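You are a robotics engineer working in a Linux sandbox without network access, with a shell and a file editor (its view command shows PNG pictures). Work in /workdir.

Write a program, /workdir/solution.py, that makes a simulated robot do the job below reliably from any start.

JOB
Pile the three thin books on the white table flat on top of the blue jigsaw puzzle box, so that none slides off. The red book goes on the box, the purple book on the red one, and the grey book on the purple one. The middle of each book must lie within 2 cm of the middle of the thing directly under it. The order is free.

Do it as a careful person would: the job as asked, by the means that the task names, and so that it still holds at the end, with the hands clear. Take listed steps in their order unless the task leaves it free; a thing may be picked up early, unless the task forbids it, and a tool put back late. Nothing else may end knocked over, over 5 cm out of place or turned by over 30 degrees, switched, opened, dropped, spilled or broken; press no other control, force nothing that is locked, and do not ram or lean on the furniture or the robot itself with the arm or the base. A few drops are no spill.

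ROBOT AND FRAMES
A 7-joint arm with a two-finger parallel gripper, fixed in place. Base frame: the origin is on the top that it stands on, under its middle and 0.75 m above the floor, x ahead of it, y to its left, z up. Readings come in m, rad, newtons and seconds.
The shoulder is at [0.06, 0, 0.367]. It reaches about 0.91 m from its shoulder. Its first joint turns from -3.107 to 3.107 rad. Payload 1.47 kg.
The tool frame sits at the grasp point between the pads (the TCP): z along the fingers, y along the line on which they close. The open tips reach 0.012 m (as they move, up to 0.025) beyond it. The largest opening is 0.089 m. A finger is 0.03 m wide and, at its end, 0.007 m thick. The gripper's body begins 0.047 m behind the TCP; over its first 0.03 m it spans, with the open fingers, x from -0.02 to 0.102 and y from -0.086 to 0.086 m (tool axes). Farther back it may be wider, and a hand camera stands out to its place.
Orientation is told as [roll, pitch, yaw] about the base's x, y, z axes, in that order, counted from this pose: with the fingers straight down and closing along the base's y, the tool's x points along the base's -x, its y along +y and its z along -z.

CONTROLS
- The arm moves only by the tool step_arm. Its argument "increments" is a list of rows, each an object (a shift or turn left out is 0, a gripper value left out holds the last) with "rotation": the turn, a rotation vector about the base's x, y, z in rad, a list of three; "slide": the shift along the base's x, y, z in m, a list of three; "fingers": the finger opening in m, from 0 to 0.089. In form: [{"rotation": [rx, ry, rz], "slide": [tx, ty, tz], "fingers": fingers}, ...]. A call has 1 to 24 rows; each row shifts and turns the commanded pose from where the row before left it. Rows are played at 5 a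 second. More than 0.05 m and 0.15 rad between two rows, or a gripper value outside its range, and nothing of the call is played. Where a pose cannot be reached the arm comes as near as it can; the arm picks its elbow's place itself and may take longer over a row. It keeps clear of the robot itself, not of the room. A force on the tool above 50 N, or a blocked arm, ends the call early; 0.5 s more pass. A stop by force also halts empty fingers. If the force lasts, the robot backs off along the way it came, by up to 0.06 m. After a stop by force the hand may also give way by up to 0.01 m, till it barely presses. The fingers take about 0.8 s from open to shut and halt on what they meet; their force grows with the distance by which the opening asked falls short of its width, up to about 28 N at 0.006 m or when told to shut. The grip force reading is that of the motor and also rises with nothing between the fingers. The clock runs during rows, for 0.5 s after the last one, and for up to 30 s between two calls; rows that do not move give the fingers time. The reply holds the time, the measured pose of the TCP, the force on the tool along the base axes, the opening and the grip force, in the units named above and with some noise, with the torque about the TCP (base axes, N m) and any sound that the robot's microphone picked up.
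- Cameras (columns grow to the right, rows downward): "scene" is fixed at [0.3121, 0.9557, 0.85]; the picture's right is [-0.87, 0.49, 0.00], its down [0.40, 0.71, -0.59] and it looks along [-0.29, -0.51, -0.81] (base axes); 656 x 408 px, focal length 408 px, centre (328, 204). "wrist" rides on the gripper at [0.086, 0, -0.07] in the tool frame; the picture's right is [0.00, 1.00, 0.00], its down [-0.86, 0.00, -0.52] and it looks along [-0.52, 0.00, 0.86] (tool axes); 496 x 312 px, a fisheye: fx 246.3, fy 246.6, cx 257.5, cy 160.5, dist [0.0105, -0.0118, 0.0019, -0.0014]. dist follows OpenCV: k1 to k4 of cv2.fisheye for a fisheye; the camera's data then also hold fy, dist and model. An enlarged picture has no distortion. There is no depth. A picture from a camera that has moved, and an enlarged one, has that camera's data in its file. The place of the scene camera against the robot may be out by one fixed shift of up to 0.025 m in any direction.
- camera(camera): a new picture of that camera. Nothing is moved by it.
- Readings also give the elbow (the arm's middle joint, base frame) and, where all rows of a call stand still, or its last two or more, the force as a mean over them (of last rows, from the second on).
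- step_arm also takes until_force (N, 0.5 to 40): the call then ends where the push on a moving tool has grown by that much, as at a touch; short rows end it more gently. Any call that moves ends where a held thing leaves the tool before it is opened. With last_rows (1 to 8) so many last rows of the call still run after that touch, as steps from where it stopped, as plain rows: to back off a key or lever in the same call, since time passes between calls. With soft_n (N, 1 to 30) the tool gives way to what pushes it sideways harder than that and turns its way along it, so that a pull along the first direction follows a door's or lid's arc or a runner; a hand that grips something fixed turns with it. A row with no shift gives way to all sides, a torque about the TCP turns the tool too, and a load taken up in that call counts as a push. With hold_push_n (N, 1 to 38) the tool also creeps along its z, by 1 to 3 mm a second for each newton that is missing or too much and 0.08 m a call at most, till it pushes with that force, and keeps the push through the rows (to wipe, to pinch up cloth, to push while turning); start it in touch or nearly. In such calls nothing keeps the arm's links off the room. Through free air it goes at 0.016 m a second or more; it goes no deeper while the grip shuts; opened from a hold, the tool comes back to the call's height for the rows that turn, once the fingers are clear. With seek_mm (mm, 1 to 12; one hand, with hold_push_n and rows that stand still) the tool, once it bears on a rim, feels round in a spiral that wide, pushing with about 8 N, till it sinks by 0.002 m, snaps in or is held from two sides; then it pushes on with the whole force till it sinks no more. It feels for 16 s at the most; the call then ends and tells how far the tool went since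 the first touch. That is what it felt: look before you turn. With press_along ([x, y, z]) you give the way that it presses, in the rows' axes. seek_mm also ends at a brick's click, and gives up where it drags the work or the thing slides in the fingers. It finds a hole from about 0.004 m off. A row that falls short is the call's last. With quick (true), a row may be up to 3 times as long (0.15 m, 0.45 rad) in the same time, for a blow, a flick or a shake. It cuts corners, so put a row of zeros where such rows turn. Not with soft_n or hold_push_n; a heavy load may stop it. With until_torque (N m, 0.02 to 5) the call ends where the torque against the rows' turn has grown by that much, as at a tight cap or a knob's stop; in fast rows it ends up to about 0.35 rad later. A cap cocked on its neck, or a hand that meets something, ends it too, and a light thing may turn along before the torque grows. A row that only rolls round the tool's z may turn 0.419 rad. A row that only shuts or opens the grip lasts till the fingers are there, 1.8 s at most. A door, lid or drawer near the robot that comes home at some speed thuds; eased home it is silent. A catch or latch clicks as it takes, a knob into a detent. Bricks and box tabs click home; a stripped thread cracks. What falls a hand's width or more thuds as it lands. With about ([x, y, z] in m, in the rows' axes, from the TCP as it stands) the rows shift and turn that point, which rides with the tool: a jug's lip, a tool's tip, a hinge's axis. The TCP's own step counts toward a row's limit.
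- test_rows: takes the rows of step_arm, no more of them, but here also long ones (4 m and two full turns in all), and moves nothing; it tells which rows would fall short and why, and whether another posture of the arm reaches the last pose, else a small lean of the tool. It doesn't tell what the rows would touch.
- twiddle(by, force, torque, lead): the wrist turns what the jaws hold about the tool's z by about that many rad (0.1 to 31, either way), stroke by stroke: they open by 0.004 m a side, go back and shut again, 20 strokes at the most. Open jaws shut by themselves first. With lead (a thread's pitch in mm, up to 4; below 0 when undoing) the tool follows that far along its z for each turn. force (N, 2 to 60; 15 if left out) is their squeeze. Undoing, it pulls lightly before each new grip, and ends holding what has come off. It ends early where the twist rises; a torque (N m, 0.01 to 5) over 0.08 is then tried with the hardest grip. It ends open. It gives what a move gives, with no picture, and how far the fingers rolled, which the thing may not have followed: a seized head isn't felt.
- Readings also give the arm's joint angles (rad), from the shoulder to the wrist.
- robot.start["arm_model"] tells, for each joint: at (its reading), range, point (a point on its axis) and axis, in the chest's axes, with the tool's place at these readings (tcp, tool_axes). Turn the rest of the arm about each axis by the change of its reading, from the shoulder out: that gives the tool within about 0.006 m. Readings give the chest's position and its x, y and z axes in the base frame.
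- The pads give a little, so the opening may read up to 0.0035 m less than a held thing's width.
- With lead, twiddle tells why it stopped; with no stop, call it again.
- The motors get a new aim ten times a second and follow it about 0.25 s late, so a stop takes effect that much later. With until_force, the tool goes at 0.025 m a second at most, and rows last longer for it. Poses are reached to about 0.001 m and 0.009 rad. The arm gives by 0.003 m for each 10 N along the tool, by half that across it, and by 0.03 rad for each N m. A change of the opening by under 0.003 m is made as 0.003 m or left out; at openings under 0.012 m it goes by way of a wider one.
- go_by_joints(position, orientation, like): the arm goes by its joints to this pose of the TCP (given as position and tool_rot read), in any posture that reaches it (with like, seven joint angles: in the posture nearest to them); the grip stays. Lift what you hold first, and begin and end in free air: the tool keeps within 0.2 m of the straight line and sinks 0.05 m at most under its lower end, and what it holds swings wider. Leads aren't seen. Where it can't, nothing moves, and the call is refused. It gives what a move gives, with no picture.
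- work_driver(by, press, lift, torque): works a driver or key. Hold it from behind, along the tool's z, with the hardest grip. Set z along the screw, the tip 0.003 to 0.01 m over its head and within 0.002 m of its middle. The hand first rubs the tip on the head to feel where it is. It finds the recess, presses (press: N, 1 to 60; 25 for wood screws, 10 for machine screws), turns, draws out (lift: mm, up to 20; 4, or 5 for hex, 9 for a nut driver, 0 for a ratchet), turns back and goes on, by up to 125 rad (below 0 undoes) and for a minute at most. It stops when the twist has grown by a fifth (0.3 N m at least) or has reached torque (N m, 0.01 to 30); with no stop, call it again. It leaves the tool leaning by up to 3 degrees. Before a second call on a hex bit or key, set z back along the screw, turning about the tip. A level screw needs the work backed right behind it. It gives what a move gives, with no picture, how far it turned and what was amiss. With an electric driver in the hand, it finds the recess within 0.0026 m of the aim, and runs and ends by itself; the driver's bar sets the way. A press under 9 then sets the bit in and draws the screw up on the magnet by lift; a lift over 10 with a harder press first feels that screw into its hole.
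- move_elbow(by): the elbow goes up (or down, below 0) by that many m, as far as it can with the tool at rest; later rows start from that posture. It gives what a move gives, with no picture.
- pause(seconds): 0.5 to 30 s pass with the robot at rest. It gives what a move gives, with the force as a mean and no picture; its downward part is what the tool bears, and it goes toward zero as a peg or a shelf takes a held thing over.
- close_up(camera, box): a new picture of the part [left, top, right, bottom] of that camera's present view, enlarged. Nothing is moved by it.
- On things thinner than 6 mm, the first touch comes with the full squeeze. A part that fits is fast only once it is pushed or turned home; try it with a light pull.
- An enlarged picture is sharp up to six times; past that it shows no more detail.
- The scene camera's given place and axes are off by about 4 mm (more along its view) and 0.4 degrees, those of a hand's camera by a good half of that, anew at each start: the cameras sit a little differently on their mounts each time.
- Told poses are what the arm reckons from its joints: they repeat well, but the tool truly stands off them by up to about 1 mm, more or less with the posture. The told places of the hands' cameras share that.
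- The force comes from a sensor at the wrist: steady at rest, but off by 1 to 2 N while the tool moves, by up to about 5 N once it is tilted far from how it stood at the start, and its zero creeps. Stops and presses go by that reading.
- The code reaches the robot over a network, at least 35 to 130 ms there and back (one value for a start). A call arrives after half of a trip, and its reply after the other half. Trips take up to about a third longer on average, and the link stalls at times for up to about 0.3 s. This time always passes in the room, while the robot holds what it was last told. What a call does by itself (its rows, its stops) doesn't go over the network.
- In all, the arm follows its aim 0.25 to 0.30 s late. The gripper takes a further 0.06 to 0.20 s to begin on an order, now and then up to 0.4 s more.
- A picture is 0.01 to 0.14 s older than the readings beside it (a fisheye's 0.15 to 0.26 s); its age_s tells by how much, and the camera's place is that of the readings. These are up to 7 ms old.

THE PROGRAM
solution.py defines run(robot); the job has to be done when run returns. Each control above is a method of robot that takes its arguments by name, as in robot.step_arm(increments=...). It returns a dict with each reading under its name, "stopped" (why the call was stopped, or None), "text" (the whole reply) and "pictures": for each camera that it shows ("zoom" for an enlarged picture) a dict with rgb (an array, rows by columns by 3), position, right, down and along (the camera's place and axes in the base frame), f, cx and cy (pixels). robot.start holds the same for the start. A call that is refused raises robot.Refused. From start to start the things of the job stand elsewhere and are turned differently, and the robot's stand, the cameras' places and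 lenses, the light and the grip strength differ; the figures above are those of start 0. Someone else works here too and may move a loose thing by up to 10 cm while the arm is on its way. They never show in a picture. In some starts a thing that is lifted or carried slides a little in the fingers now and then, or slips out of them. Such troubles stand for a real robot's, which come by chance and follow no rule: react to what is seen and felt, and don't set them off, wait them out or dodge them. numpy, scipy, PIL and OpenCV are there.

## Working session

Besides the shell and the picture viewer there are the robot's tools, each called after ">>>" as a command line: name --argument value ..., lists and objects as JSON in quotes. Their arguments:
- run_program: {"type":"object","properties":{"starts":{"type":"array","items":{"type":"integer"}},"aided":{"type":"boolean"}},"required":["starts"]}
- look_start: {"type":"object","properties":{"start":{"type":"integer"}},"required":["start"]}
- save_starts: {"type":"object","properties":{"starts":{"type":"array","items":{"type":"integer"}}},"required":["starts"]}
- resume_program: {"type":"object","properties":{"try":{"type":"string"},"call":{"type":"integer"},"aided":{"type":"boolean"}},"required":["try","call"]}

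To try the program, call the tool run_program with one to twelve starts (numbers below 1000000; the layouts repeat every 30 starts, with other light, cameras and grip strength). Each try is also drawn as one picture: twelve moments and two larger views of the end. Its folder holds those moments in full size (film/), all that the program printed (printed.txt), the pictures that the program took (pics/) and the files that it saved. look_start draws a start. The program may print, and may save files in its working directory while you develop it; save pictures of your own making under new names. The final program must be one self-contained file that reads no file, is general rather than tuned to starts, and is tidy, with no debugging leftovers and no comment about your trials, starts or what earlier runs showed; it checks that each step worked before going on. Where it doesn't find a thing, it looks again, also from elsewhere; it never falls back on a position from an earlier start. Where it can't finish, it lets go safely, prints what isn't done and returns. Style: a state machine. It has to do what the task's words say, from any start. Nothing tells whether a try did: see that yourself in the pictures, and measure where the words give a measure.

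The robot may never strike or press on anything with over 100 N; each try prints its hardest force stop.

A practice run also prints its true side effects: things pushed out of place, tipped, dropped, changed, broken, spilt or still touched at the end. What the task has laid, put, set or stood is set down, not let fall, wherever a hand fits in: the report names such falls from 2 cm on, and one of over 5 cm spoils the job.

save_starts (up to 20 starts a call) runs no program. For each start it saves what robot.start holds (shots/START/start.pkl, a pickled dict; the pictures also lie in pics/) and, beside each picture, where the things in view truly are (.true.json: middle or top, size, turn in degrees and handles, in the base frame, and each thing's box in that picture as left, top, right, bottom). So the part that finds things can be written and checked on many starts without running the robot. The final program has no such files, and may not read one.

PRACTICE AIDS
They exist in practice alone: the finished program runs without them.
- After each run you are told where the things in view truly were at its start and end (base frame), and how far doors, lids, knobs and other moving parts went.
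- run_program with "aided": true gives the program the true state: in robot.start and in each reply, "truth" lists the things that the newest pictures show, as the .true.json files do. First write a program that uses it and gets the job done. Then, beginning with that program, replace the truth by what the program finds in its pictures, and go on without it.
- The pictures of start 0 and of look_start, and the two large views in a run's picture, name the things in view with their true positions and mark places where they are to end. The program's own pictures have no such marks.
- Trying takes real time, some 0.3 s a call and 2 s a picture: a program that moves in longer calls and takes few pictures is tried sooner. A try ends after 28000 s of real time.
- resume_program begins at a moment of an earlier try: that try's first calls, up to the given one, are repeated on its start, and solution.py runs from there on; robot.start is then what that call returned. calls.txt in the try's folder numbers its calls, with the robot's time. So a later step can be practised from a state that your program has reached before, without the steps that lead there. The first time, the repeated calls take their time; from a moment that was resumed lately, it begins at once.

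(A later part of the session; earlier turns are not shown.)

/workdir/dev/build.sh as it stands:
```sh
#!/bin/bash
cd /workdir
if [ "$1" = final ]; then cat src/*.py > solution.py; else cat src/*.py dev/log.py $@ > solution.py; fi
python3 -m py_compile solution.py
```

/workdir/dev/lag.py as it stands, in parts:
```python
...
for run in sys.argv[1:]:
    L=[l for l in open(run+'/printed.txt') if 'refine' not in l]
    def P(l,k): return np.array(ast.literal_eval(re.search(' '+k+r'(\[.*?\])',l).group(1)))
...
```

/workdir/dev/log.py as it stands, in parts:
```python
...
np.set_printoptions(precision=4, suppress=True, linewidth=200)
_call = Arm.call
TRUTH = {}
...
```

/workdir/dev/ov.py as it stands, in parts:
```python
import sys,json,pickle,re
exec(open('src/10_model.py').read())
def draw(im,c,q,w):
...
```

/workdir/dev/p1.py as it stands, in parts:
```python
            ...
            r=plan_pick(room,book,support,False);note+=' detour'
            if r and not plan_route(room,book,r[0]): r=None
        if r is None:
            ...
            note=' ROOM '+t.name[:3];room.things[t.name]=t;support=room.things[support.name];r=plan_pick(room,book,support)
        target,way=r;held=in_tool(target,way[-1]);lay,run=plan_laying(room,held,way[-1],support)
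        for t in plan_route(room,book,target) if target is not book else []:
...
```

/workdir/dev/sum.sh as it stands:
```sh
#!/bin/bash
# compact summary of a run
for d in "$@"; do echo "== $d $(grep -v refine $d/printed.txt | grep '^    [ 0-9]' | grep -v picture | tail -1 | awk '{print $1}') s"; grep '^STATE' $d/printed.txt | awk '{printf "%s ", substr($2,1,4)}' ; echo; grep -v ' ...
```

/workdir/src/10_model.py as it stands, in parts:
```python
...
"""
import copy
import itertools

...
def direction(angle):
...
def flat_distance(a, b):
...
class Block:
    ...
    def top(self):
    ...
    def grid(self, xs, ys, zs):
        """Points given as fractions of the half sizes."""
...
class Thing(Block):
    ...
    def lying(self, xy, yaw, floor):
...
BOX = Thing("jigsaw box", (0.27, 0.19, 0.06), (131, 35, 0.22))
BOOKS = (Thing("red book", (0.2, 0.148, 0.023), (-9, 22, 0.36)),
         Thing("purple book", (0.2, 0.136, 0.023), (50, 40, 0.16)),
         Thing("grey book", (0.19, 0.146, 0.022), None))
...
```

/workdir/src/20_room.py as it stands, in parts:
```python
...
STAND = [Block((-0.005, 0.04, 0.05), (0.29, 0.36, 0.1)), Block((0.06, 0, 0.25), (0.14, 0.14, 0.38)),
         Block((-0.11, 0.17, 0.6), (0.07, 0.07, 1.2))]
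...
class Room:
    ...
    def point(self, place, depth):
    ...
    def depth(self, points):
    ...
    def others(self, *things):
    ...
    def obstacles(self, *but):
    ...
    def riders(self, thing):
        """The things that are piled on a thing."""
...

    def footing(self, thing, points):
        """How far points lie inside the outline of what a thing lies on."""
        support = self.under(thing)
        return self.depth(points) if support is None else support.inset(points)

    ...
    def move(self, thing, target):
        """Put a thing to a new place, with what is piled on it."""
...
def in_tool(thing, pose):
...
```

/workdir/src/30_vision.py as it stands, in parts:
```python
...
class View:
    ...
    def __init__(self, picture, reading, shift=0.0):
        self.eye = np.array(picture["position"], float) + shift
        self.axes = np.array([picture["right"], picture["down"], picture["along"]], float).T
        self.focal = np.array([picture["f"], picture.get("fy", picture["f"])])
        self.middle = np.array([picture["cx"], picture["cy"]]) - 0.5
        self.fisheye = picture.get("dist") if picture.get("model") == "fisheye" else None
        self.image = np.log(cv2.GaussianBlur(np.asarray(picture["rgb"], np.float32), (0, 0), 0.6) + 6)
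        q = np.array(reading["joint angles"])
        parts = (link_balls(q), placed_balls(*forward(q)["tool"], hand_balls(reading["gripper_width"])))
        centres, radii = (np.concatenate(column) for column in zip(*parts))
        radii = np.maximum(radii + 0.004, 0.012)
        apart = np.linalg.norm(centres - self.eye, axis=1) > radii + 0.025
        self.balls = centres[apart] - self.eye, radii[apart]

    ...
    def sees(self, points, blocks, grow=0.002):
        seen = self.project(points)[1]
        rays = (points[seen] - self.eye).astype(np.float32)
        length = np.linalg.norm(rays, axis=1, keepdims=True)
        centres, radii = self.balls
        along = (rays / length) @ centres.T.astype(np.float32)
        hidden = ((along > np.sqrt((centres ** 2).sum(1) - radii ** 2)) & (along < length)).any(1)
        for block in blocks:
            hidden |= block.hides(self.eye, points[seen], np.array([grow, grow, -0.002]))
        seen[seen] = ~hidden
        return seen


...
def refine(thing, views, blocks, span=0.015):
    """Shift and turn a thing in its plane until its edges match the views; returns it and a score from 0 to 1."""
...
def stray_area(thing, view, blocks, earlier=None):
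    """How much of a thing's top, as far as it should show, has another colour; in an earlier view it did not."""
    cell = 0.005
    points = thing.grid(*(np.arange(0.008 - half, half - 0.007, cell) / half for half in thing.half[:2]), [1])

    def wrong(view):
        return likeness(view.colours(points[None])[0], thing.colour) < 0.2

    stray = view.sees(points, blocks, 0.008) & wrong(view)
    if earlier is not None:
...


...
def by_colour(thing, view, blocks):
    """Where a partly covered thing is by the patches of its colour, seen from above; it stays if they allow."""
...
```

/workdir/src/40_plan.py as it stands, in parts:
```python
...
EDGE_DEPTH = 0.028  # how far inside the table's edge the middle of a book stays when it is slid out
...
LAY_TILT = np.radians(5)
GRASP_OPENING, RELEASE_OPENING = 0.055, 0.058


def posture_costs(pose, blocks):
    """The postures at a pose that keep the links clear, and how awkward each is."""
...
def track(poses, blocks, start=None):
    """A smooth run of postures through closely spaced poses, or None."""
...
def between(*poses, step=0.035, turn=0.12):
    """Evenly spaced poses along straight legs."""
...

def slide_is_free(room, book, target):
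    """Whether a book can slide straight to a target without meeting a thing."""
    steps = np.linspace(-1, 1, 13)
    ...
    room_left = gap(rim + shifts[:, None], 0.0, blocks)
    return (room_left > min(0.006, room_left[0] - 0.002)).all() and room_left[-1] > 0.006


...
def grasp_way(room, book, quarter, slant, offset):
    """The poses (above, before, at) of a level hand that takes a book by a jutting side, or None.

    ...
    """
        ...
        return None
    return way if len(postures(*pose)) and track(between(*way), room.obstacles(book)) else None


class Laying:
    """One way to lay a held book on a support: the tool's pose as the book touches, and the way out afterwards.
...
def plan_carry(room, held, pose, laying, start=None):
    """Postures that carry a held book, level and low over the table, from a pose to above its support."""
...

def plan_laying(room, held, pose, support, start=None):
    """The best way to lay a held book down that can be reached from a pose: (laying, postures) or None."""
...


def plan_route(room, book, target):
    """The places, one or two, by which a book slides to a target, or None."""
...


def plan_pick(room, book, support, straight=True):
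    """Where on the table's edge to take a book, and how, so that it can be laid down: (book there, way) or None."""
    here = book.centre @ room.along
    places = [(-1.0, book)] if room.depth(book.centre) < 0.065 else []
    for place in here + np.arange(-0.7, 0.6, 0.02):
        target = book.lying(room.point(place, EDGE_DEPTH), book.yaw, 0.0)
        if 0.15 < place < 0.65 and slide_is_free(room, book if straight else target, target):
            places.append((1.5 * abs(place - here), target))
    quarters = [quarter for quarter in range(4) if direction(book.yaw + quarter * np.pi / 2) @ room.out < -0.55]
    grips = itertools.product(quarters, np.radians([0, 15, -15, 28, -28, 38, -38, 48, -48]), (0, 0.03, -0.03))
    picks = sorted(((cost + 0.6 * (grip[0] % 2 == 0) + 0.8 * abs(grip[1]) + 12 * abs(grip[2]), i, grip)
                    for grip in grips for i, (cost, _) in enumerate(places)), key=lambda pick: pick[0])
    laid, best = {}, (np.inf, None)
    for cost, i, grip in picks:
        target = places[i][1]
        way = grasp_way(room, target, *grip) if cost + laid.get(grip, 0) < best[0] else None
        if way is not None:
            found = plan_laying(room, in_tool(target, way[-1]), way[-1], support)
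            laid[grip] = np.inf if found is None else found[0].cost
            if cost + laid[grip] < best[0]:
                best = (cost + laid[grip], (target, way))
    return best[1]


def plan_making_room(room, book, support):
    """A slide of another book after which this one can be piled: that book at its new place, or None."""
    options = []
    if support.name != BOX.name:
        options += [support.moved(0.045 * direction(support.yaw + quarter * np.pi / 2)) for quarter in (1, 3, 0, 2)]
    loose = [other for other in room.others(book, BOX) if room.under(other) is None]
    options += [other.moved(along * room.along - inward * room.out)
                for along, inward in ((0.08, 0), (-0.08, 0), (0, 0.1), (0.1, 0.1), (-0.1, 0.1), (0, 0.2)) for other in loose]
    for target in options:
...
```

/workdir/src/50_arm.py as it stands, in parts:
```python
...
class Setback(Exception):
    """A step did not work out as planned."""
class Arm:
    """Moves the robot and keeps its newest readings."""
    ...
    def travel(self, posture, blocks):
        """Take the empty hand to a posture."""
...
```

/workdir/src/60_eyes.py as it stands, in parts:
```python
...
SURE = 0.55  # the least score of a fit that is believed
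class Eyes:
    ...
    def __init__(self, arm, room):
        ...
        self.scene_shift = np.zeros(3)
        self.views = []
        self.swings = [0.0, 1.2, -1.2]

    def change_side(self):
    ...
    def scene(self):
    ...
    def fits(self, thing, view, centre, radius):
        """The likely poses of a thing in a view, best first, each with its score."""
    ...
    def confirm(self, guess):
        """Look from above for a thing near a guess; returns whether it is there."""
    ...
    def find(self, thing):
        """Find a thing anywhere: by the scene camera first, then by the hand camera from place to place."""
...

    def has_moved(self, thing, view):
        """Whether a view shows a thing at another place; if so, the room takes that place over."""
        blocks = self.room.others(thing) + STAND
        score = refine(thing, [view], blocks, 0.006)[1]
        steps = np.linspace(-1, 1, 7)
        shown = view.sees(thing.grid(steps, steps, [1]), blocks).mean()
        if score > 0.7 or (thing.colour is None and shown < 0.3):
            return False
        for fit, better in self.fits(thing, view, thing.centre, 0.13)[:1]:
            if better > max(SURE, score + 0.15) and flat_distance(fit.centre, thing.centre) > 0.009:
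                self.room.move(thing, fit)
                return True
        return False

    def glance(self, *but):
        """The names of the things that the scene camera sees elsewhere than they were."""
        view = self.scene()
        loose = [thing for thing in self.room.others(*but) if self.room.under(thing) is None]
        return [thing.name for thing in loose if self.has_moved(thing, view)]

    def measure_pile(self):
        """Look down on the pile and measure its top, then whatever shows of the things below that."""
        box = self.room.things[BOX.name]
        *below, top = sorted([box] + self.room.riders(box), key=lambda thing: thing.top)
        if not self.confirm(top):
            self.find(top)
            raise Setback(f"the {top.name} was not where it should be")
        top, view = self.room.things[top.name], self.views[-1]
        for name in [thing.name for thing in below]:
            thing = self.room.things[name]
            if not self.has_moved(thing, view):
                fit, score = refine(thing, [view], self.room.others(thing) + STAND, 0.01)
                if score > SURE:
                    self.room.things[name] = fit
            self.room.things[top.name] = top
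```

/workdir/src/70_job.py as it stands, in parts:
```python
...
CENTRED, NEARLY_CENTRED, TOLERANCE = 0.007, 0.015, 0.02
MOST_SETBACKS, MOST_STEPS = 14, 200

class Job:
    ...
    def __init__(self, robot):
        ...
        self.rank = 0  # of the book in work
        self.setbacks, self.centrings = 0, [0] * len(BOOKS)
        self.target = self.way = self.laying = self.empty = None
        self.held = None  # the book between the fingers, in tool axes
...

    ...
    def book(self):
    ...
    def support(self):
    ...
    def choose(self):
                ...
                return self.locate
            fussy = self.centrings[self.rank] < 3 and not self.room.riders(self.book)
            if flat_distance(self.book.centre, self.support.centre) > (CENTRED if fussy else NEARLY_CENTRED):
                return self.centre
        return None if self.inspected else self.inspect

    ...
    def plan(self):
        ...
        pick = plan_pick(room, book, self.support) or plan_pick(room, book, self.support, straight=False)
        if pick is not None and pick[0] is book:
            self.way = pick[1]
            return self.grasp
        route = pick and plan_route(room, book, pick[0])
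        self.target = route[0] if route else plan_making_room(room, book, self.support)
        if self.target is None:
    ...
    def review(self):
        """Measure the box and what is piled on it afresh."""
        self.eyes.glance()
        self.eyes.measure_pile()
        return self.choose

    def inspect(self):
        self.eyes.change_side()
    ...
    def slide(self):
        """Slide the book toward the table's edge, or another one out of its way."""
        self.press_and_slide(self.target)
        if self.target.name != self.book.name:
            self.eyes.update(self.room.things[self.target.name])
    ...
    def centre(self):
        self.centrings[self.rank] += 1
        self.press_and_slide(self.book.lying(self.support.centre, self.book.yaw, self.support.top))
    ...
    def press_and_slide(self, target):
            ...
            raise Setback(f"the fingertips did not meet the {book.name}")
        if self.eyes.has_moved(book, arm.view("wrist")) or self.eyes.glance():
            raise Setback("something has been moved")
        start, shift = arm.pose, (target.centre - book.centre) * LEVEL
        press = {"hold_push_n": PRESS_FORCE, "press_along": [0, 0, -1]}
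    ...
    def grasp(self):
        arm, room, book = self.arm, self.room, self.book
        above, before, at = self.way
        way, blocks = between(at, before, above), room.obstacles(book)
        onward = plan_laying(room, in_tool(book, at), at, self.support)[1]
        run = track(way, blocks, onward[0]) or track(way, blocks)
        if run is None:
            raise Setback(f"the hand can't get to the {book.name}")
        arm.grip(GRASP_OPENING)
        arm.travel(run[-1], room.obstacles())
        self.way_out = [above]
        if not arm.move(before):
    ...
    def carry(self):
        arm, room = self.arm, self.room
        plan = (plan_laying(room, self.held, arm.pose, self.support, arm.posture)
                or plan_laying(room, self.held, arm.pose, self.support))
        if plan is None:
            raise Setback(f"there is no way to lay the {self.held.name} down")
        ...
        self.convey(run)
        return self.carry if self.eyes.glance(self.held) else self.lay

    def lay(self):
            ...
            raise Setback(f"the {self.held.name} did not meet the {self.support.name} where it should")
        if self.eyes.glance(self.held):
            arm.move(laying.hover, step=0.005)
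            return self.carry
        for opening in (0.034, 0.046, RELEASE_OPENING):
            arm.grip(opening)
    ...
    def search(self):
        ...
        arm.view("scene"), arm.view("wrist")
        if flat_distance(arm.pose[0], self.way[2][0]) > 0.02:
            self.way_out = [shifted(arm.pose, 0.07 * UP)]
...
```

View /workdir/dev/a.png

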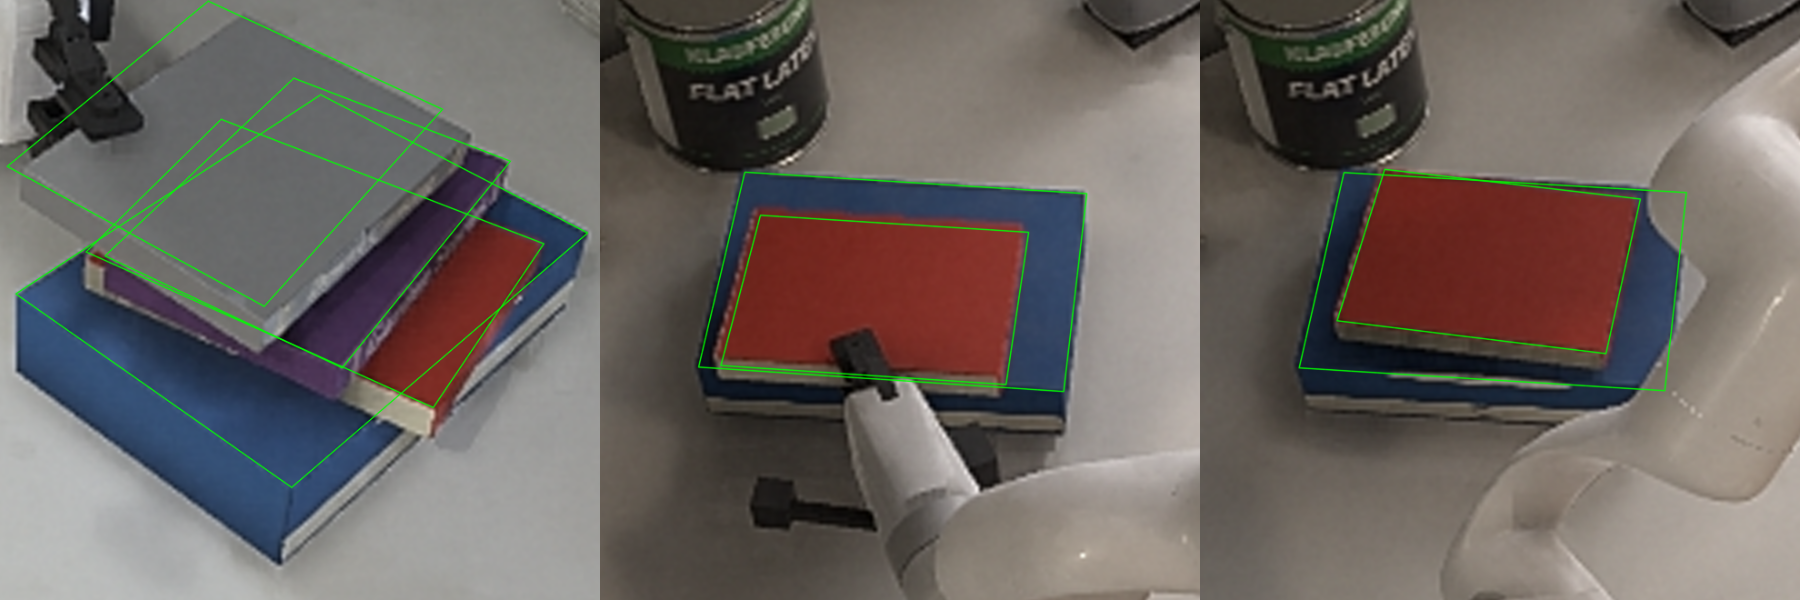

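```bash
cd /workdir; python3 - <<'E'
def sub(f,a,b):
    s=open(f).read();assert s.count(a)==1,(f,a,s.count(a));open(f,'w').write(s.replace(a,b))
f='src/30_vision.py'
sub(f,'''        centres, radii = self.balls
        along = (rays / length) @ centres.T.astype(np.float32)
        hidden = ((along > np.sqrt((centres ** 2).sum(1) - radii ** 2)) & (along < length)).any(1)
''','''        centres, radii = self.balls
        along = (rays / length) @ centres.T.astype(np.float32)
        hidden = ((along > np.sqrt((centres ** 2).sum(1) - (radii + grow) ** 2)) & (along < length)).any(1)
''')
sub(f,'np.maximum(radii + 0.004, 0.012)','np.maximum(radii + 0.002, 0.01)')
sub(f,'view.sees(points, blocks, 0.008) & wrong(view)','view.sees(points, blocks, 0.012) & wrong(view)')

f='src/20_room.py'
sub(f,'''    def footing(self''','''    def pile(self):
        """The box and what is piled on it, from the top down."""
        box = self.things[BOX.name]
        return sorted([box] + self.riders(box), key=lambda thing: -thing.top)

    def footing(self''')

f='src/60_eyes.py'
s=open(f).read()
s=s[:s.index('    def has_moved')]+'''    def has_moved(self, thing, view):
        """Whether a view shows an uncovered thing at another place; if so, the room takes that place over."""
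        blocks = self.room.others(thing) + STAND
        steps = np.linspace(-1, 1, 7)
        if thing.colour is None and view.sees(thing.grid(steps, steps, [1]), blocks).mean() < 0.3:
            return False
        if thing.colour is not None and stray_area(thing, view, blocks) < 0.0004:
            return False
        score = refine(thing, [view], blocks, 0.006)[1]
        for fit, better in self.fits(thing, view, thing.centre, 0.13)[:1] if score < 0.7 else []:
            if better > max(SURE, score + 0.15) and flat_distance(fit.centre, thing.centre) > 0.014:
                self.room.things[fit.name] = fit
                return True
        return False

    def glance(self, *but):
        """Whether the scene camera shows that the pile or a loose book is no longer where it was."""
        view, room = self.scene(), self.room
        pile = room.pile()
        stray = sum(stray_area(thing, view, room.others(thing) + STAND, self.checked_scene)
                    for thing in pile if thing.colour is not None)
        moved = [self.has_moved(book, view) for book in room.others(*pile, *but)]
        return any(moved) or stray > 0.0018

    def measure_pile(self):
        """Look down on the pile and measure its top, then whatever shows of the things below that."""
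        room = self.room
        top, *below = room.pile()
        if not self.confirm(top):
            self.find(top)
            raise Setback(f"the {top.name} was not where it should be")
        for thing in below:
            blocks = room.others(thing) + STAND
            thing = by_colour(thing, self.views[-1], blocks)
            fit, score = refine(thing, self.views[-1:], blocks, 0.006)
            room.things[thing.name] = fit if score > 0.7 else thing
'''
s=s.replace('''        self.views = []
''','''        self.views = []
        self.checked_scene = None  # a view of the scene camera in which the pile is known to be in its place
''')
open(f,'w').write(s)

f='src/70_job.py'
sub(f,'''        self.eyes.glance()
        self.eyes.measure_pile()
        return self.choose
''','''        self.eyes.glance()
        self.eyes.measure_pile()
        self.eyes.checked_scene = self.eyes.scene()
        return self.choose
''')
sub(f,'''        if self.eyes.has_moved(book, arm.view("wrist")) or self.eyes.glance():
''','''        if self.eyes.glance() or (not room.riders(book) and self.eyes.has_moved(book, arm.view("wrist"))):
''')
sub(f,'''        return self.carry if self.eyes.glance(self.held) else self.lay
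''','''        if self.eyes.glance(self.held):
            raise Setback("something has been moved")
        return self.lay
''')
sub(f,'''            arm.move(laying.hover, step=0.005)
            return self.carry
''','''            raise Setback("something has been moved")
''')
sub(f,'''        if pick is not None and pick[0] is book:
            self.way = pick[1]
            return self.grasp
        route = pick and plan_route(room, book, pick[0])
''','''        if pick is not None and pick.book is book:
            self.pick = pick
            return self.grasp
        route = pick and plan_route(room, book, pick.book)
''')
sub(f,'self.target = self.way =','self.target = self.pick =')
sub(f,'''        above, before, at = self.way
        way, blocks = between(at, before, above), room.obstacles(book)
        onward = plan_laying(room, in_tool(book, at), at, self.support)[1]
        run = track(way, blocks, onward[0]) or track(way, blocks)
        if run is None:
            raise Setback(f"the hand can't get to the {book.name}")
        arm.grip(GRASP_OPENING)
        arm.travel(run[-1], room.obstacles())
''','''        above, before, at = self.pick.way
        arm.grip(GRASP_OPENING)
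        arm.travel(self.pick.posture, room.obstacles())
''')
sub(f,'self.way[2][0]','self.pick.way[-1][0]')
sub(f,'''        plan = (plan_laying(room, self.held, arm.pose, self.support, arm.posture)
                or plan_laying(room, self.held, arm.pose, self.support))
''','''        layings = plan_layings(room, self.held, self.support)
        plan = (plan_transfer(room, self.held, arm.pose, layings, arm.posture)
                or plan_transfer(room, self.held, arm.pose, layings))
''')

f='src/40_plan.py'
s=open(f).read()
a,b=s.index('def plan_laying('),s.index('def plan_route(')
s=s[:a]+'''def plan_layings(room, held, support):
    """The best few ways to lay a held book on a support."""
    choices = itertools.product(range(4), np.radians([0, -12, 12, -25, 25]), (0, -0.035, 0.035), (False, True))
    layings = sorted((Laying(held, support, *choice) for choice in choices), key=lambda laying: laying.cost)
    return list(itertools.islice((laying for laying in layings if laying.fits(room.obstacles(held))), 6))


def plan_transfer(room, held, pose, layings, start=None):
    """The first of some layings that a held book can be carried to from a pose: (laying, postures) or None."""
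    for laying in layings:
        run = plan_carry(room, held, pose, laying, start)
        if run is not None:
            return laying, run
    return None


'''+s[b:]
a,b=s.index('def plan_pick('),s.index('def plan_making_room(')
s=s[:a]+'''def plan_pick(room, book, support, straight=True):
    """Where on the table's edge to take a book, and how, so that it can be laid down: a Pick or None."""
    here = book.centre @ room.along
    places = [(-1.0, book)] if room.depth(book.centre) < 0.065 else []
    for place in here + np.arange(-0.7, 0.6, 0.02):
        target = book.lying(room.point(place, EDGE_DEPTH), book.yaw, 0.0)
        if 0.15 < place < 0.65 and slide_is_free(room, book if straight else target, target, 0.02):
            places.append((1.5 * abs(place - here), target))
    quarters = [quarter for quarter in range(4) if direction(book.yaw + quarter * np.pi / 2) @ room.out < -0.55]
    grips = itertools.product(quarters, np.radians([0, 15, -15, 28, -28, 38, -38, 48, -48]), (0, 0.03, -0.03))
    options = sorted(((cost + 0.6 * (grip[0] % 2 == 0) + 0.8 * abs(grip[1]) + 12 * abs(grip[2]), i, grip)
                      for grip in grips for i, (cost, _) in enumerate(places)), key=lambda option: option[0])
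    layings, failures, least, best = {}, collections.Counter(), np.inf, None
    for cost, i, grip in options:
        hopeless = grip in layings and (not layings[grip] or cost + layings[grip][0].cost >= least)
        way = None if hopeless or cost >= least or failures[grip] > 2 else grasp_way(room, places[i][1], *grip)
        if way is None:
            continue
        held = in_tool(places[i][1], way[-1])
        if grip not in layings:
            layings[grip] = plan_layings(room, held, support)
        transfer = plan_transfer(room, held, way[-1], [each for each in layings[grip] if cost + each.cost < least])
        if transfer is None:
            failures[grip] += 1
        else:
            backward, blocks = between(*way[::-1]), room.obstacles(book)
            run = track(backward, blocks, transfer[1][0]) or track(backward, blocks)
            least, best = cost + transfer[0].cost, Pick(places[i][1], way, run[-1])
    return best


'''+s[b:]
s=s.replace('''def slide_is_free(room, book, target):
    """Whether a book can slide straight to a target without meeting a thing."""''','''def slide_is_free(room, book, target, margin=0.006):
    """Whether a book can slide straight to a target without meeting a thing, and lie there with a margin."""''').replace('and room_left[-1] > 0.006','and room_left[-1] > margin')
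s=s.replace('''GRASP_OPENING, RELEASE_OPENING = 0.055, 0.058
''','''GRASP_OPENING, RELEASE_OPENING = 0.055, 0.058

Pick = collections.namedtuple("Pick", "book way posture")  # the book at the edge, the hand's way, its first posture
''')
s=s.replace('''track(between(*way), room.obstacles(book)) else None''','''track(between(*way[::-1]), room.obstacles(book)) else None''')
open(f,'w').write(s)
sub('src/10_model.py','import copy\n','import collections\nimport copy\n')
s=open('dev/p1.py').read()
s=s.replace('plan_route(room,book,r[0])','plan_route(room,book,r.book)').replace('target,way=r;held=in_tool(target,way[-1]);lay,run=plan_laying(room,held,way[-1],support)','target,way,_=r;held=in_tool(target,way[-1]);lay,run=plan_transfer(room,held,way[-1],plan_layings(room,held,support))')
open('dev/p1.py','w').write(s)
E
export OMP_NUM_THREADS=1; (python3 dev/p1.py 0 15 > /tmp/o1 2>&1 &  python3 dev/p1.py 15 30 > /tmp/o2 2>&1; wait); cat /tmp/o1 /tmp/o2
```

```text
 0 | ds 0.00 phi 38 c2.5 m25 n13 11.9s | ds 0.00 phi 28 c1.3 m22 n21 9.1s | ds-0.08 phi 48 c0.0 m31 n15 1.3s
 1 | ds-0.02 phi 38 c1.6 m32 n11 1.0s | ds-0.08 phi 15 c0.0 m28 n14 ROOM red 4.3s | ds-0.40 phi 28 c0.0 m30 n14 1.2s
 2 | ds 0.00 phi 28 c1.2 m31 n13 1.6s | ds-0.02 phi-15 c1.2 m28 n15 3.3s | ds-0.20 phi 28 c1.2 m30 n15 3.2s
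 3 | ds-0.02 phi 28 c1.3 m31 n14 1.5s | ds 0.00 phi 15 c0.0 m28 n17 0.8s | ds-0.54 phi -0 c0.0 m29 n19 1.3s
 4 | ds-0.04 phi 28 c1.2 m31 n17 11.9s | ds-0.22 phi 38 c2.5 m25 n17 28.4s | ds-0.02 phi -0 c0.4 m29 n22 2.9s
 5 | ds 0.00 phi 38 c1.3 m25 n13 1.3s | ds 0.00 phi 28 c0.0 m28 n21 0.8s | ds-0.22 phi 38 c0.0 m31 n16 0.7s
 6 | ds 0.00 phi 38 c0.5 m32 n15 1.2s | ds 0.00 phi 28 c0.1 m28 n22 0.9s | ds-0.18 phi 38 c0.0 m31 n17 0.6s
 7 | ds 0.00 phi 28 c0.0 m31 n11 0.5s | ds 0.00 phi -0 c0.0 m27 n14 0.5s | ds-0.42 phi -0 c0.0 m29 n14 0.8s
 8 | ds-0.02 phi 28 c1.2 m31 n14 1.6s | ds 0.00 phi 15 c2.2 m24 n19 6.3s | ds-0.54 phi -0 c0.4 m29 n21 3.7s
 9 | ds-0.02 phi 28 c0.0 m31 n17 0.5s | ds-0.02 phi -0 c0.0 m27 n22 0.5s | ds-0.18 phi 38 c0.0 m31 n20 0.8s
10 | ds 0.00 phi 28 c0.0 m31 n15 0.5s | ds 0.00 phi -0 c0.0 m27 n21 0.4s | ds-0.12 phi 38 c0.0 m31 n17 0.8s
11 | ds 0.00 phi 15 c0.0 m31 n17 0.5s | ds-0.24 phi 15 c0.0 m28 n18 0.5s | ds 0.00 phi -0 c0.0 m29 n21 0.5s
12 | ds 0.00 phi 28 c1.2 m31 n13 1.6s | ds 0.00 phi 48 c2.0 m24 n20 2.4s | ds-0.16 phi 38 c0.4 m31 n20 3.7s
13 | ds 0.00 phi 28 c1.2 m31 n16 1.4s | ds 0.00 phi -0 c1.6 m27 n18 2.6s | ds-0.12 phi 38 c1.2 m31 n18 2.5s
14 | ds-0.02 phi 28 c1.2 m31 n11 1.2s | ds 0.00 phi 15 c2.2 m24 n14 2.2s | ds-0.54 phi -0 c0.4 m29 n16 2.6s
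15 | ds 0.00 phi 28 c1.2 m31 n15 1.8s | ds 0.00 phi -0 c0.0 m27 n18 ROOM red 5.4s | ds-0.42 phi -0 c0.0 m29 n19 0.8s
16 | ds 0.00 phi 48 c0.1 m32 n15 1.7s | ds 0.00 phi 28 c0.0 m28 n21 1.0s | ds-0.12 phi 38 c0.0 m31 n16 0.6s
17 | ds 0.00 phi 48 c0.0 m32 n22 1.6s | ds-0.18 phi 38 c0.0 m29 n23 0.6s | ds 0.00 phi 28 c0.0 m30 n24 1.3s
18 | ds-0.04 phi 28 c1.2 m31 n15 1.5s | ds-0.18 phi 38 c0.0 m29 n17 ROOM red 4.0s | ds-0.04 phi -0 c0.0 m29 n20 0.5s
19 | ds 0.00 phi 28 c0.0 m31 n15 1.1s | ds 0.00 phi -0 c0.0 m27 n21 0.5s | ds-0.22 phi 28 c0.0 m30 n18 0.9s
20 | ds-0.02 phi 28 c1.2 m31 n13 1.4s | ds-0.08 phi-15 c1.6 m28 n25 21.4s | ds-0.18 phi 38 c1.2 m31 n15 3.2s
21 | ds 0.00 phi 28 c0.0 m31 n15 1.1s | ds 0.00 phi -0 c0.0 m27 n15 0.5s | ds-0.42 phi -0 c0.0 m29 n15 0.8s
22 | ds-0.02 phi 28 c0.4 m31 n18 2.6s | ds-0.02 phi -0 c0.0 m27 n23 0.5s | ds-0.54 phi -0 c0.0 m29 n25 2.1s
23 | ds 0.00 phi 28 c0.0 m31 n16 0.5s | ds 0.00 phi -0 c0.0 m27 n23 0.5s | ds-0.42 phi -0 c0.0 m29 n22 0.8s
24 | ds-0.02 phi 28 c0.0 m31 n10 0.4s | ds-0.02 phi -0 c0.0 m27 n15 0.4s | ds-0.18 phi 38 c0.0 m31 n14 0.7s
25 | ds-0.02 phi 28 c0.0 m31 n13 0.5s | ds-0.02 phi -0 c0.0 m27 n17 0.4s | ds-0.18 phi 38 c0.0 m31 n16 0.7s
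26 | ds 0.00 phi 38 c0.9 m26 n13 1.8s | ds 0.00 phi 38 c0.0 m29 n20 1.4s | ds-0.12 phi 38 c0.0 m31 n15 0.6s
27 | ds-0.02 phi 28 c1.2 m31 n16 1.5s | ds-0.02 phi -0 c0.0 m27 n20 ROOM red 4.8s | ds-0.54 phi -0 c0.0 m29 n23 1.2s
28 | ds-0.02 phi 28 c0.1 m31 n19 0.5s | ds 0.00 phi 28 c0.0 m28 n25 0.8s | ds-0.18 phi 38 c0.0 m31 n20 0.6s
29 | ds-0.02 phi 28 c0.0 m31 n14 0.5s | ds-0.02 phi -0 c0.0 m27 n18 0.5s | ds-0.18 phi 38 c0.0 m31 n17 0.8s
```

```bash
cd /workdir; python3 - <<'E'
def sub(f,a,b):
    s=open(f).read();assert s.count(a)==1,(f,a,s.count(a));open(f,'w').write(s.replace(a,b))
f='src/70_job.py'
sub(f,'''            fussy = self.centrings[self.rank] < 3 and not self.room.riders(self.book)
            if flat_distance(self.book.centre, self.support.centre) > (CENTRED if fussy else NEARLY_CENTRED):
                return self.centre
''','''            allowed = CENTRED if self.centrings[self.book.name] < FINE_CENTRINGS else NEARLY_CENTRED
            if flat_distance(self.book.centre, self.support.centre) > allowed:
                return self.centre
            self.centrings[self.book.name] = FINE_CENTRINGS
''')
sub(f,'self.setbacks, self.centrings = 0, [0] * len(BOOKS)','self.setbacks, self.centrings = 0, collections.Counter()')
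sub(f,'self.centrings[self.rank] += 1','self.centrings[self.book.name] += 1')
sub(f,'''        self.press_and_slide(self.target)
''','''        self.centrings[self.target.name] = 0
        self.press_and_slide(self.target)
''')
sub(f,'MOST_SETBACKS, MOST_STEPS = 14, 200','FINE_CENTRINGS, MOST_SETBACKS, MOST_STEPS = 3, 14, 200')
s=open('dev/log.py').read()
s=s.replace("_call = Arm.call","""import builtins
_LOG = []
def print(*a):
    if not _LOG: _LOG.append(open('log.txt', 'w'))
    builtins.print(*a, file=_LOG[0], flush=True)
    if not str(a[0]).startswith((' ', 'STATE')): builtins.print(*a)
_call = Arm.call""")
open('dev/log.py','w').write(s)
E
sed -i 's/printed.txt/log.txt/g' dev/sum.sh dev/lag.py; for d in runs/009_* runs/010_* runs/011_*; do cp $d/printed.txt $d/log.txt; done
grep -v refine runs/011_start6/log.txt | awk '/STATE lift/{n++} n==1' | head -26 | cut -c1-150; dev/build.sh; OMP_NUM_THREADS=1 python3 dev/t5.py runs/011_* 2>&1 | tail -8; cat dev/t5.py
```

```text
STATE lift 0
     58.1 step_arm {'n': 3} p[0.5672, 0.1444, 0.0272] r[-1.566, -0.002, -3.023] F[-0.7, 0.6, -3.8] M[-0.32, -0.22, -0.12] w0.0232 g20 q[-0.26, 1.38, 0
     59.2 pause {} p[0.5676, 0.1449, 0.0278] r[-1.569, -0.004, -3.023] F[-0.6, 1.1, -4.5] M[-0.25, -0.21, -0.08] w0.0232 g20 q[-0.26, 1.38, 0.08, 1.32
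  END lift cpu 0.0 red[0.52  0.193 0.028] 45 err[ 0  2 16] pur[0.327 0.028 0.012] 45 err[ 2  0 -1] jig[0.386 0.546 0.03 ] 66 err[-1  0  0] gre[0.681 0
STATE carry 0
     62.2 step_arm {'n': 10} p[0.5519, 0.2077, 0.1093] r[-1.559, 0.011, -2.944] F[-0.8, 0.6, -4.3] M[-0.28, -0.24, -0.12] w0.0232 g19 q[-0.17, 1.11, 0
     63.2 go_by_joints {'dq': 0.02} p[0.5523, 0.2086, 0.1104] r[-1.557, 0.009, -2.946] F[-0.5, 0.9, -4.4] M[-0.25, -0.24, -0.05] w0.0232 g20 q[-0.28, 
     65.9 step_arm {'n': 10} p[0.5132, 0.3655, 0.1089] r[-1.518, 0.04, -2.772] F[-0.6, 0.6, -4.5] M[-0.18, -0.27, -0.06] w0.0232 g20 q[-0.04, 1.16, 0.
     68.0 step_arm {'n': 7} p[0.4896, 0.4607, 0.1091] r[-1.501, 0.045, -2.646] F[-0.7, 0.9, -4.6] M[-0.15, -0.3, -0.03] w0.0232 g20 q[0.14, 1.26, 0.42
      picture 18 scene [('red', [0.429, 0.488, 0.103], 90), ('jig', [0.387, 0.546, 0.03], 0), ('pur', [0.325, 0.028, 0.012], 90), ('gre', [0.682, 0.38
  END carry cpu 0.3 red[0.428 0.488 0.103] 66 err[-1  0  0] pur[0.327 0.028 0.012] 45 err[ 2  0 -1] jig[0.386 0.546 0.03 ] 66 err[-1  0  0] gre[0.681 
STATE lay 0
     69.5 pause {} p[0.4897, 0.4606, 0.1093] r[-1.501, 0.045, -2.648] F[-0.7, 0.7, -4.8] M[-0.12, -0.28, -0.05] w0.0232 g19 q[0.14, 1.26, 0.42, 1.34, 
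     72.0 step_arm {'until_force': 8, 'n': 9} p[0.4908, 0.4606, 0.0842] r[-1.501, 0.054, -2.653] F[-0.4, 0.8, -2.0] M[0.12, -0.11, -0.04] w0.0228 g20 
     73.2 pause {} p[0.4908, 0.4605, 0.0837] r[-1.501, 0.052, -2.655] F[0.0, 0.8, -1.4] M[0.08, -0.02, -0.05] w0.0228 g20 q[0.15, 1.33, 0.42, 1.28, 1.
      picture 19 scene [('red', [0.43, 0.488, 0.078], 90), ('jig', [0.387, 0.546, 0.03], 0), ('pur', [0.325, 0.028, 0.012], 90), ('gre', [0.682, 0.386
     74.6 step_arm {'n': 1} p[0.4904, 0.4607, 0.083] r[-1.499, 0.058, -2.644] F[-1.0, 0.9, -2.3] M[-0.04, 0.04, 0.0] w0.0344 g1 q[0.16, 1.33, 0.42, 1.
     75.9 step_arm {'n': 1} p[0.491, 0.4612, 0.0833] r[-1.499, 0.058, -2.644] F[-0.8, 1.1, -2.0] M[-0.07, 0.0, -0.07] w0.0468 g2 q[0.16, 1.34, 0.42, 1
     77.8 step_arm {'n': 1} p[0.4909, 0.4612, 0.0833] r[-1.499, 0.058, -2.644] F[-0.9, 0.8, 0.4] M[-0.07, -0.03, -0.07] w0.0580 g0 q[0.16, 1.34, 0.42,
     78.9 pause {} p[0.491, 0.4612, 0.0833] r[-1.499, 0.058, -2.644] F[-0.7, 1.3, 0.3] M[-0.07, -0.02, -0.02] w0.0580 g0 q[0.16, 1.34, 0.42, 1.26, 1.1
     80.6 step_arm {'n': 5} p[0.5186, 0.4057, 0.084] r[-1.492, 0.048, -2.655] F[-0.9, 0.7, 0.2] M[-0.04, -0.02, -0.06] w0.0580 g0 q[0.09, 1.32, 0.35, 
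     82.7 step_arm {'n': 7} p[0.5189, 0.4059, 0.1736] r[-1.501, 0.049, -2.654] F[-0.4, 0.7, 0.5] M[-0.09, -0.03, -0.01] w0.0580 g0 q[0.04, 1.09, 0.4, 
     83.9 go_by_joints {'dq': 0.01} p[0.5186, 0.4058, 0.2434] r[-1.499, 0.051, -2.654] F[-0.3, 1.5, 0.4] M[-0.06, -0.02, 0.03] w0.0580 g0 q[-0.03, 0.9
     86.2 go_by_joints {'dq': 0.01} p[0.4238, 0.4087, 0.1678] r[-0.557, -0.054, -2.438] F[-0.7, 0.4, -0.2] M[-0.05, -0.07, -0.02] w0.0580 g0 q[0.44, 0
     87.7 go_by_joints {'dq': 0.03} p[0.3969, 0.4433, 0.2664] r[0.002, 0.367, -2.222] F[-0.5, 0.3, -0.2] M[-0.06, -0.06, -0.04] w0.0580 g0 q[0.89, 0.1
     88.9 pause {} p[0.397, 0.4433, 0.2664] r[0.004, 0.367, -2.22] F[-0.5, 0.3, 0.0] M[-0.06, -0.07, -0.04] w0.0580 g0 q[0.89, 0.15, 0.03, 2.18, -0.02
runs/011_start2 4 ['-45.00 0.2124', '-44.86 0.2109'] 0.2 0.0
runs/011_start3 4 ['-44.50 0.2617', '-44.73 0.2618'] 0.2 0.0
runs/011_start4 20 ['91.00 0.1993', '89.83 0.2147'] 0.2 0.1
runs/011_start5 4 ['1.00 0.3144', '0.40 0.3106'] 0.2 0.0
runs/011_start6 4 ['-44.50 0.2661', '-44.82 0.2612'] 0.2 0.0
runs/011_start8 4 ['-44.00 0.2686', '-44.52 0.2652'] 0.2 0.0
exec(open('dev/data.py').read())
import sys,time
for run in sys.argv[1:]:
    fs=sorted(glob.glob(run+'/view*.pkl'));V=[loadview(f) for f in fs];W=[(v,r) for v,r in V if v.d['camera']=='wrist' and v.d['state']=='survey']
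    if len(W)<3: continue
    room=[r for v,r in V if v.d['state']=='survey'][-1];W=[v for v,_ in W];t0=time.time()
    col=[t for t in room.others() if t.colour]
    e=rough_edge(W[:3],col);t1=time.time();f=e and fine_edge(W,room.others()+STAND,*e)
    print(run,len(W),[x and '%.2f %.4f'%(np.degrees(bearing(x[0])),x[1]) for x in (e,f)],'%.1f %.1f'%(t1-t0,time.time()-t1))
```

```bash
cd /workdir && ls && ls src dev && wc -l src/*.py solution.py && cat dev/build.sh
```

```text
__pycache__
dev
pics
runs
shots
solution.py
src
start0
dev:
a.png
b1.py
b2.py
b3.py
bev.py
build.sh
col.py
data.py
e1.py
e2.py
e3.py
e4.py
e5.py
e6.py
explib.py
kin.py
lag.py
log.py
mont.py
o1.txt
o2.txt
ov.py
p1.py
p2.py
reach.py
scene0.png
scene1.png
scene2.png
scene3.png
sheet.py
sum.sh
t1.py
t2.py
t3.py
t4.py
t5.py
t6.py
t7.py
tab.py
v1.py
v2.py
v3.py
wrist0.png
zero.py

src:
10_model.py
20_room.py
30_vision.py
40_plan.py
50_arm.py
60_eyes.py
70_job.py
   223 src/10_model.py
   120 src/20_room.py
   292 src/30_vision.py
   294 src/40_plan.py
    71 src/50_arm.py
   133 src/60_eyes.py
   294 src/70_job.py
  1487 solution.py
  2914 total
#!/bin/bash
cd /workdir
if [ "$1" = final ]; then cat src/*.py > solution.py; else cat src/*.py dev/log.py $@ > solution.py; fi
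python3 -m py_compile solution.py
```

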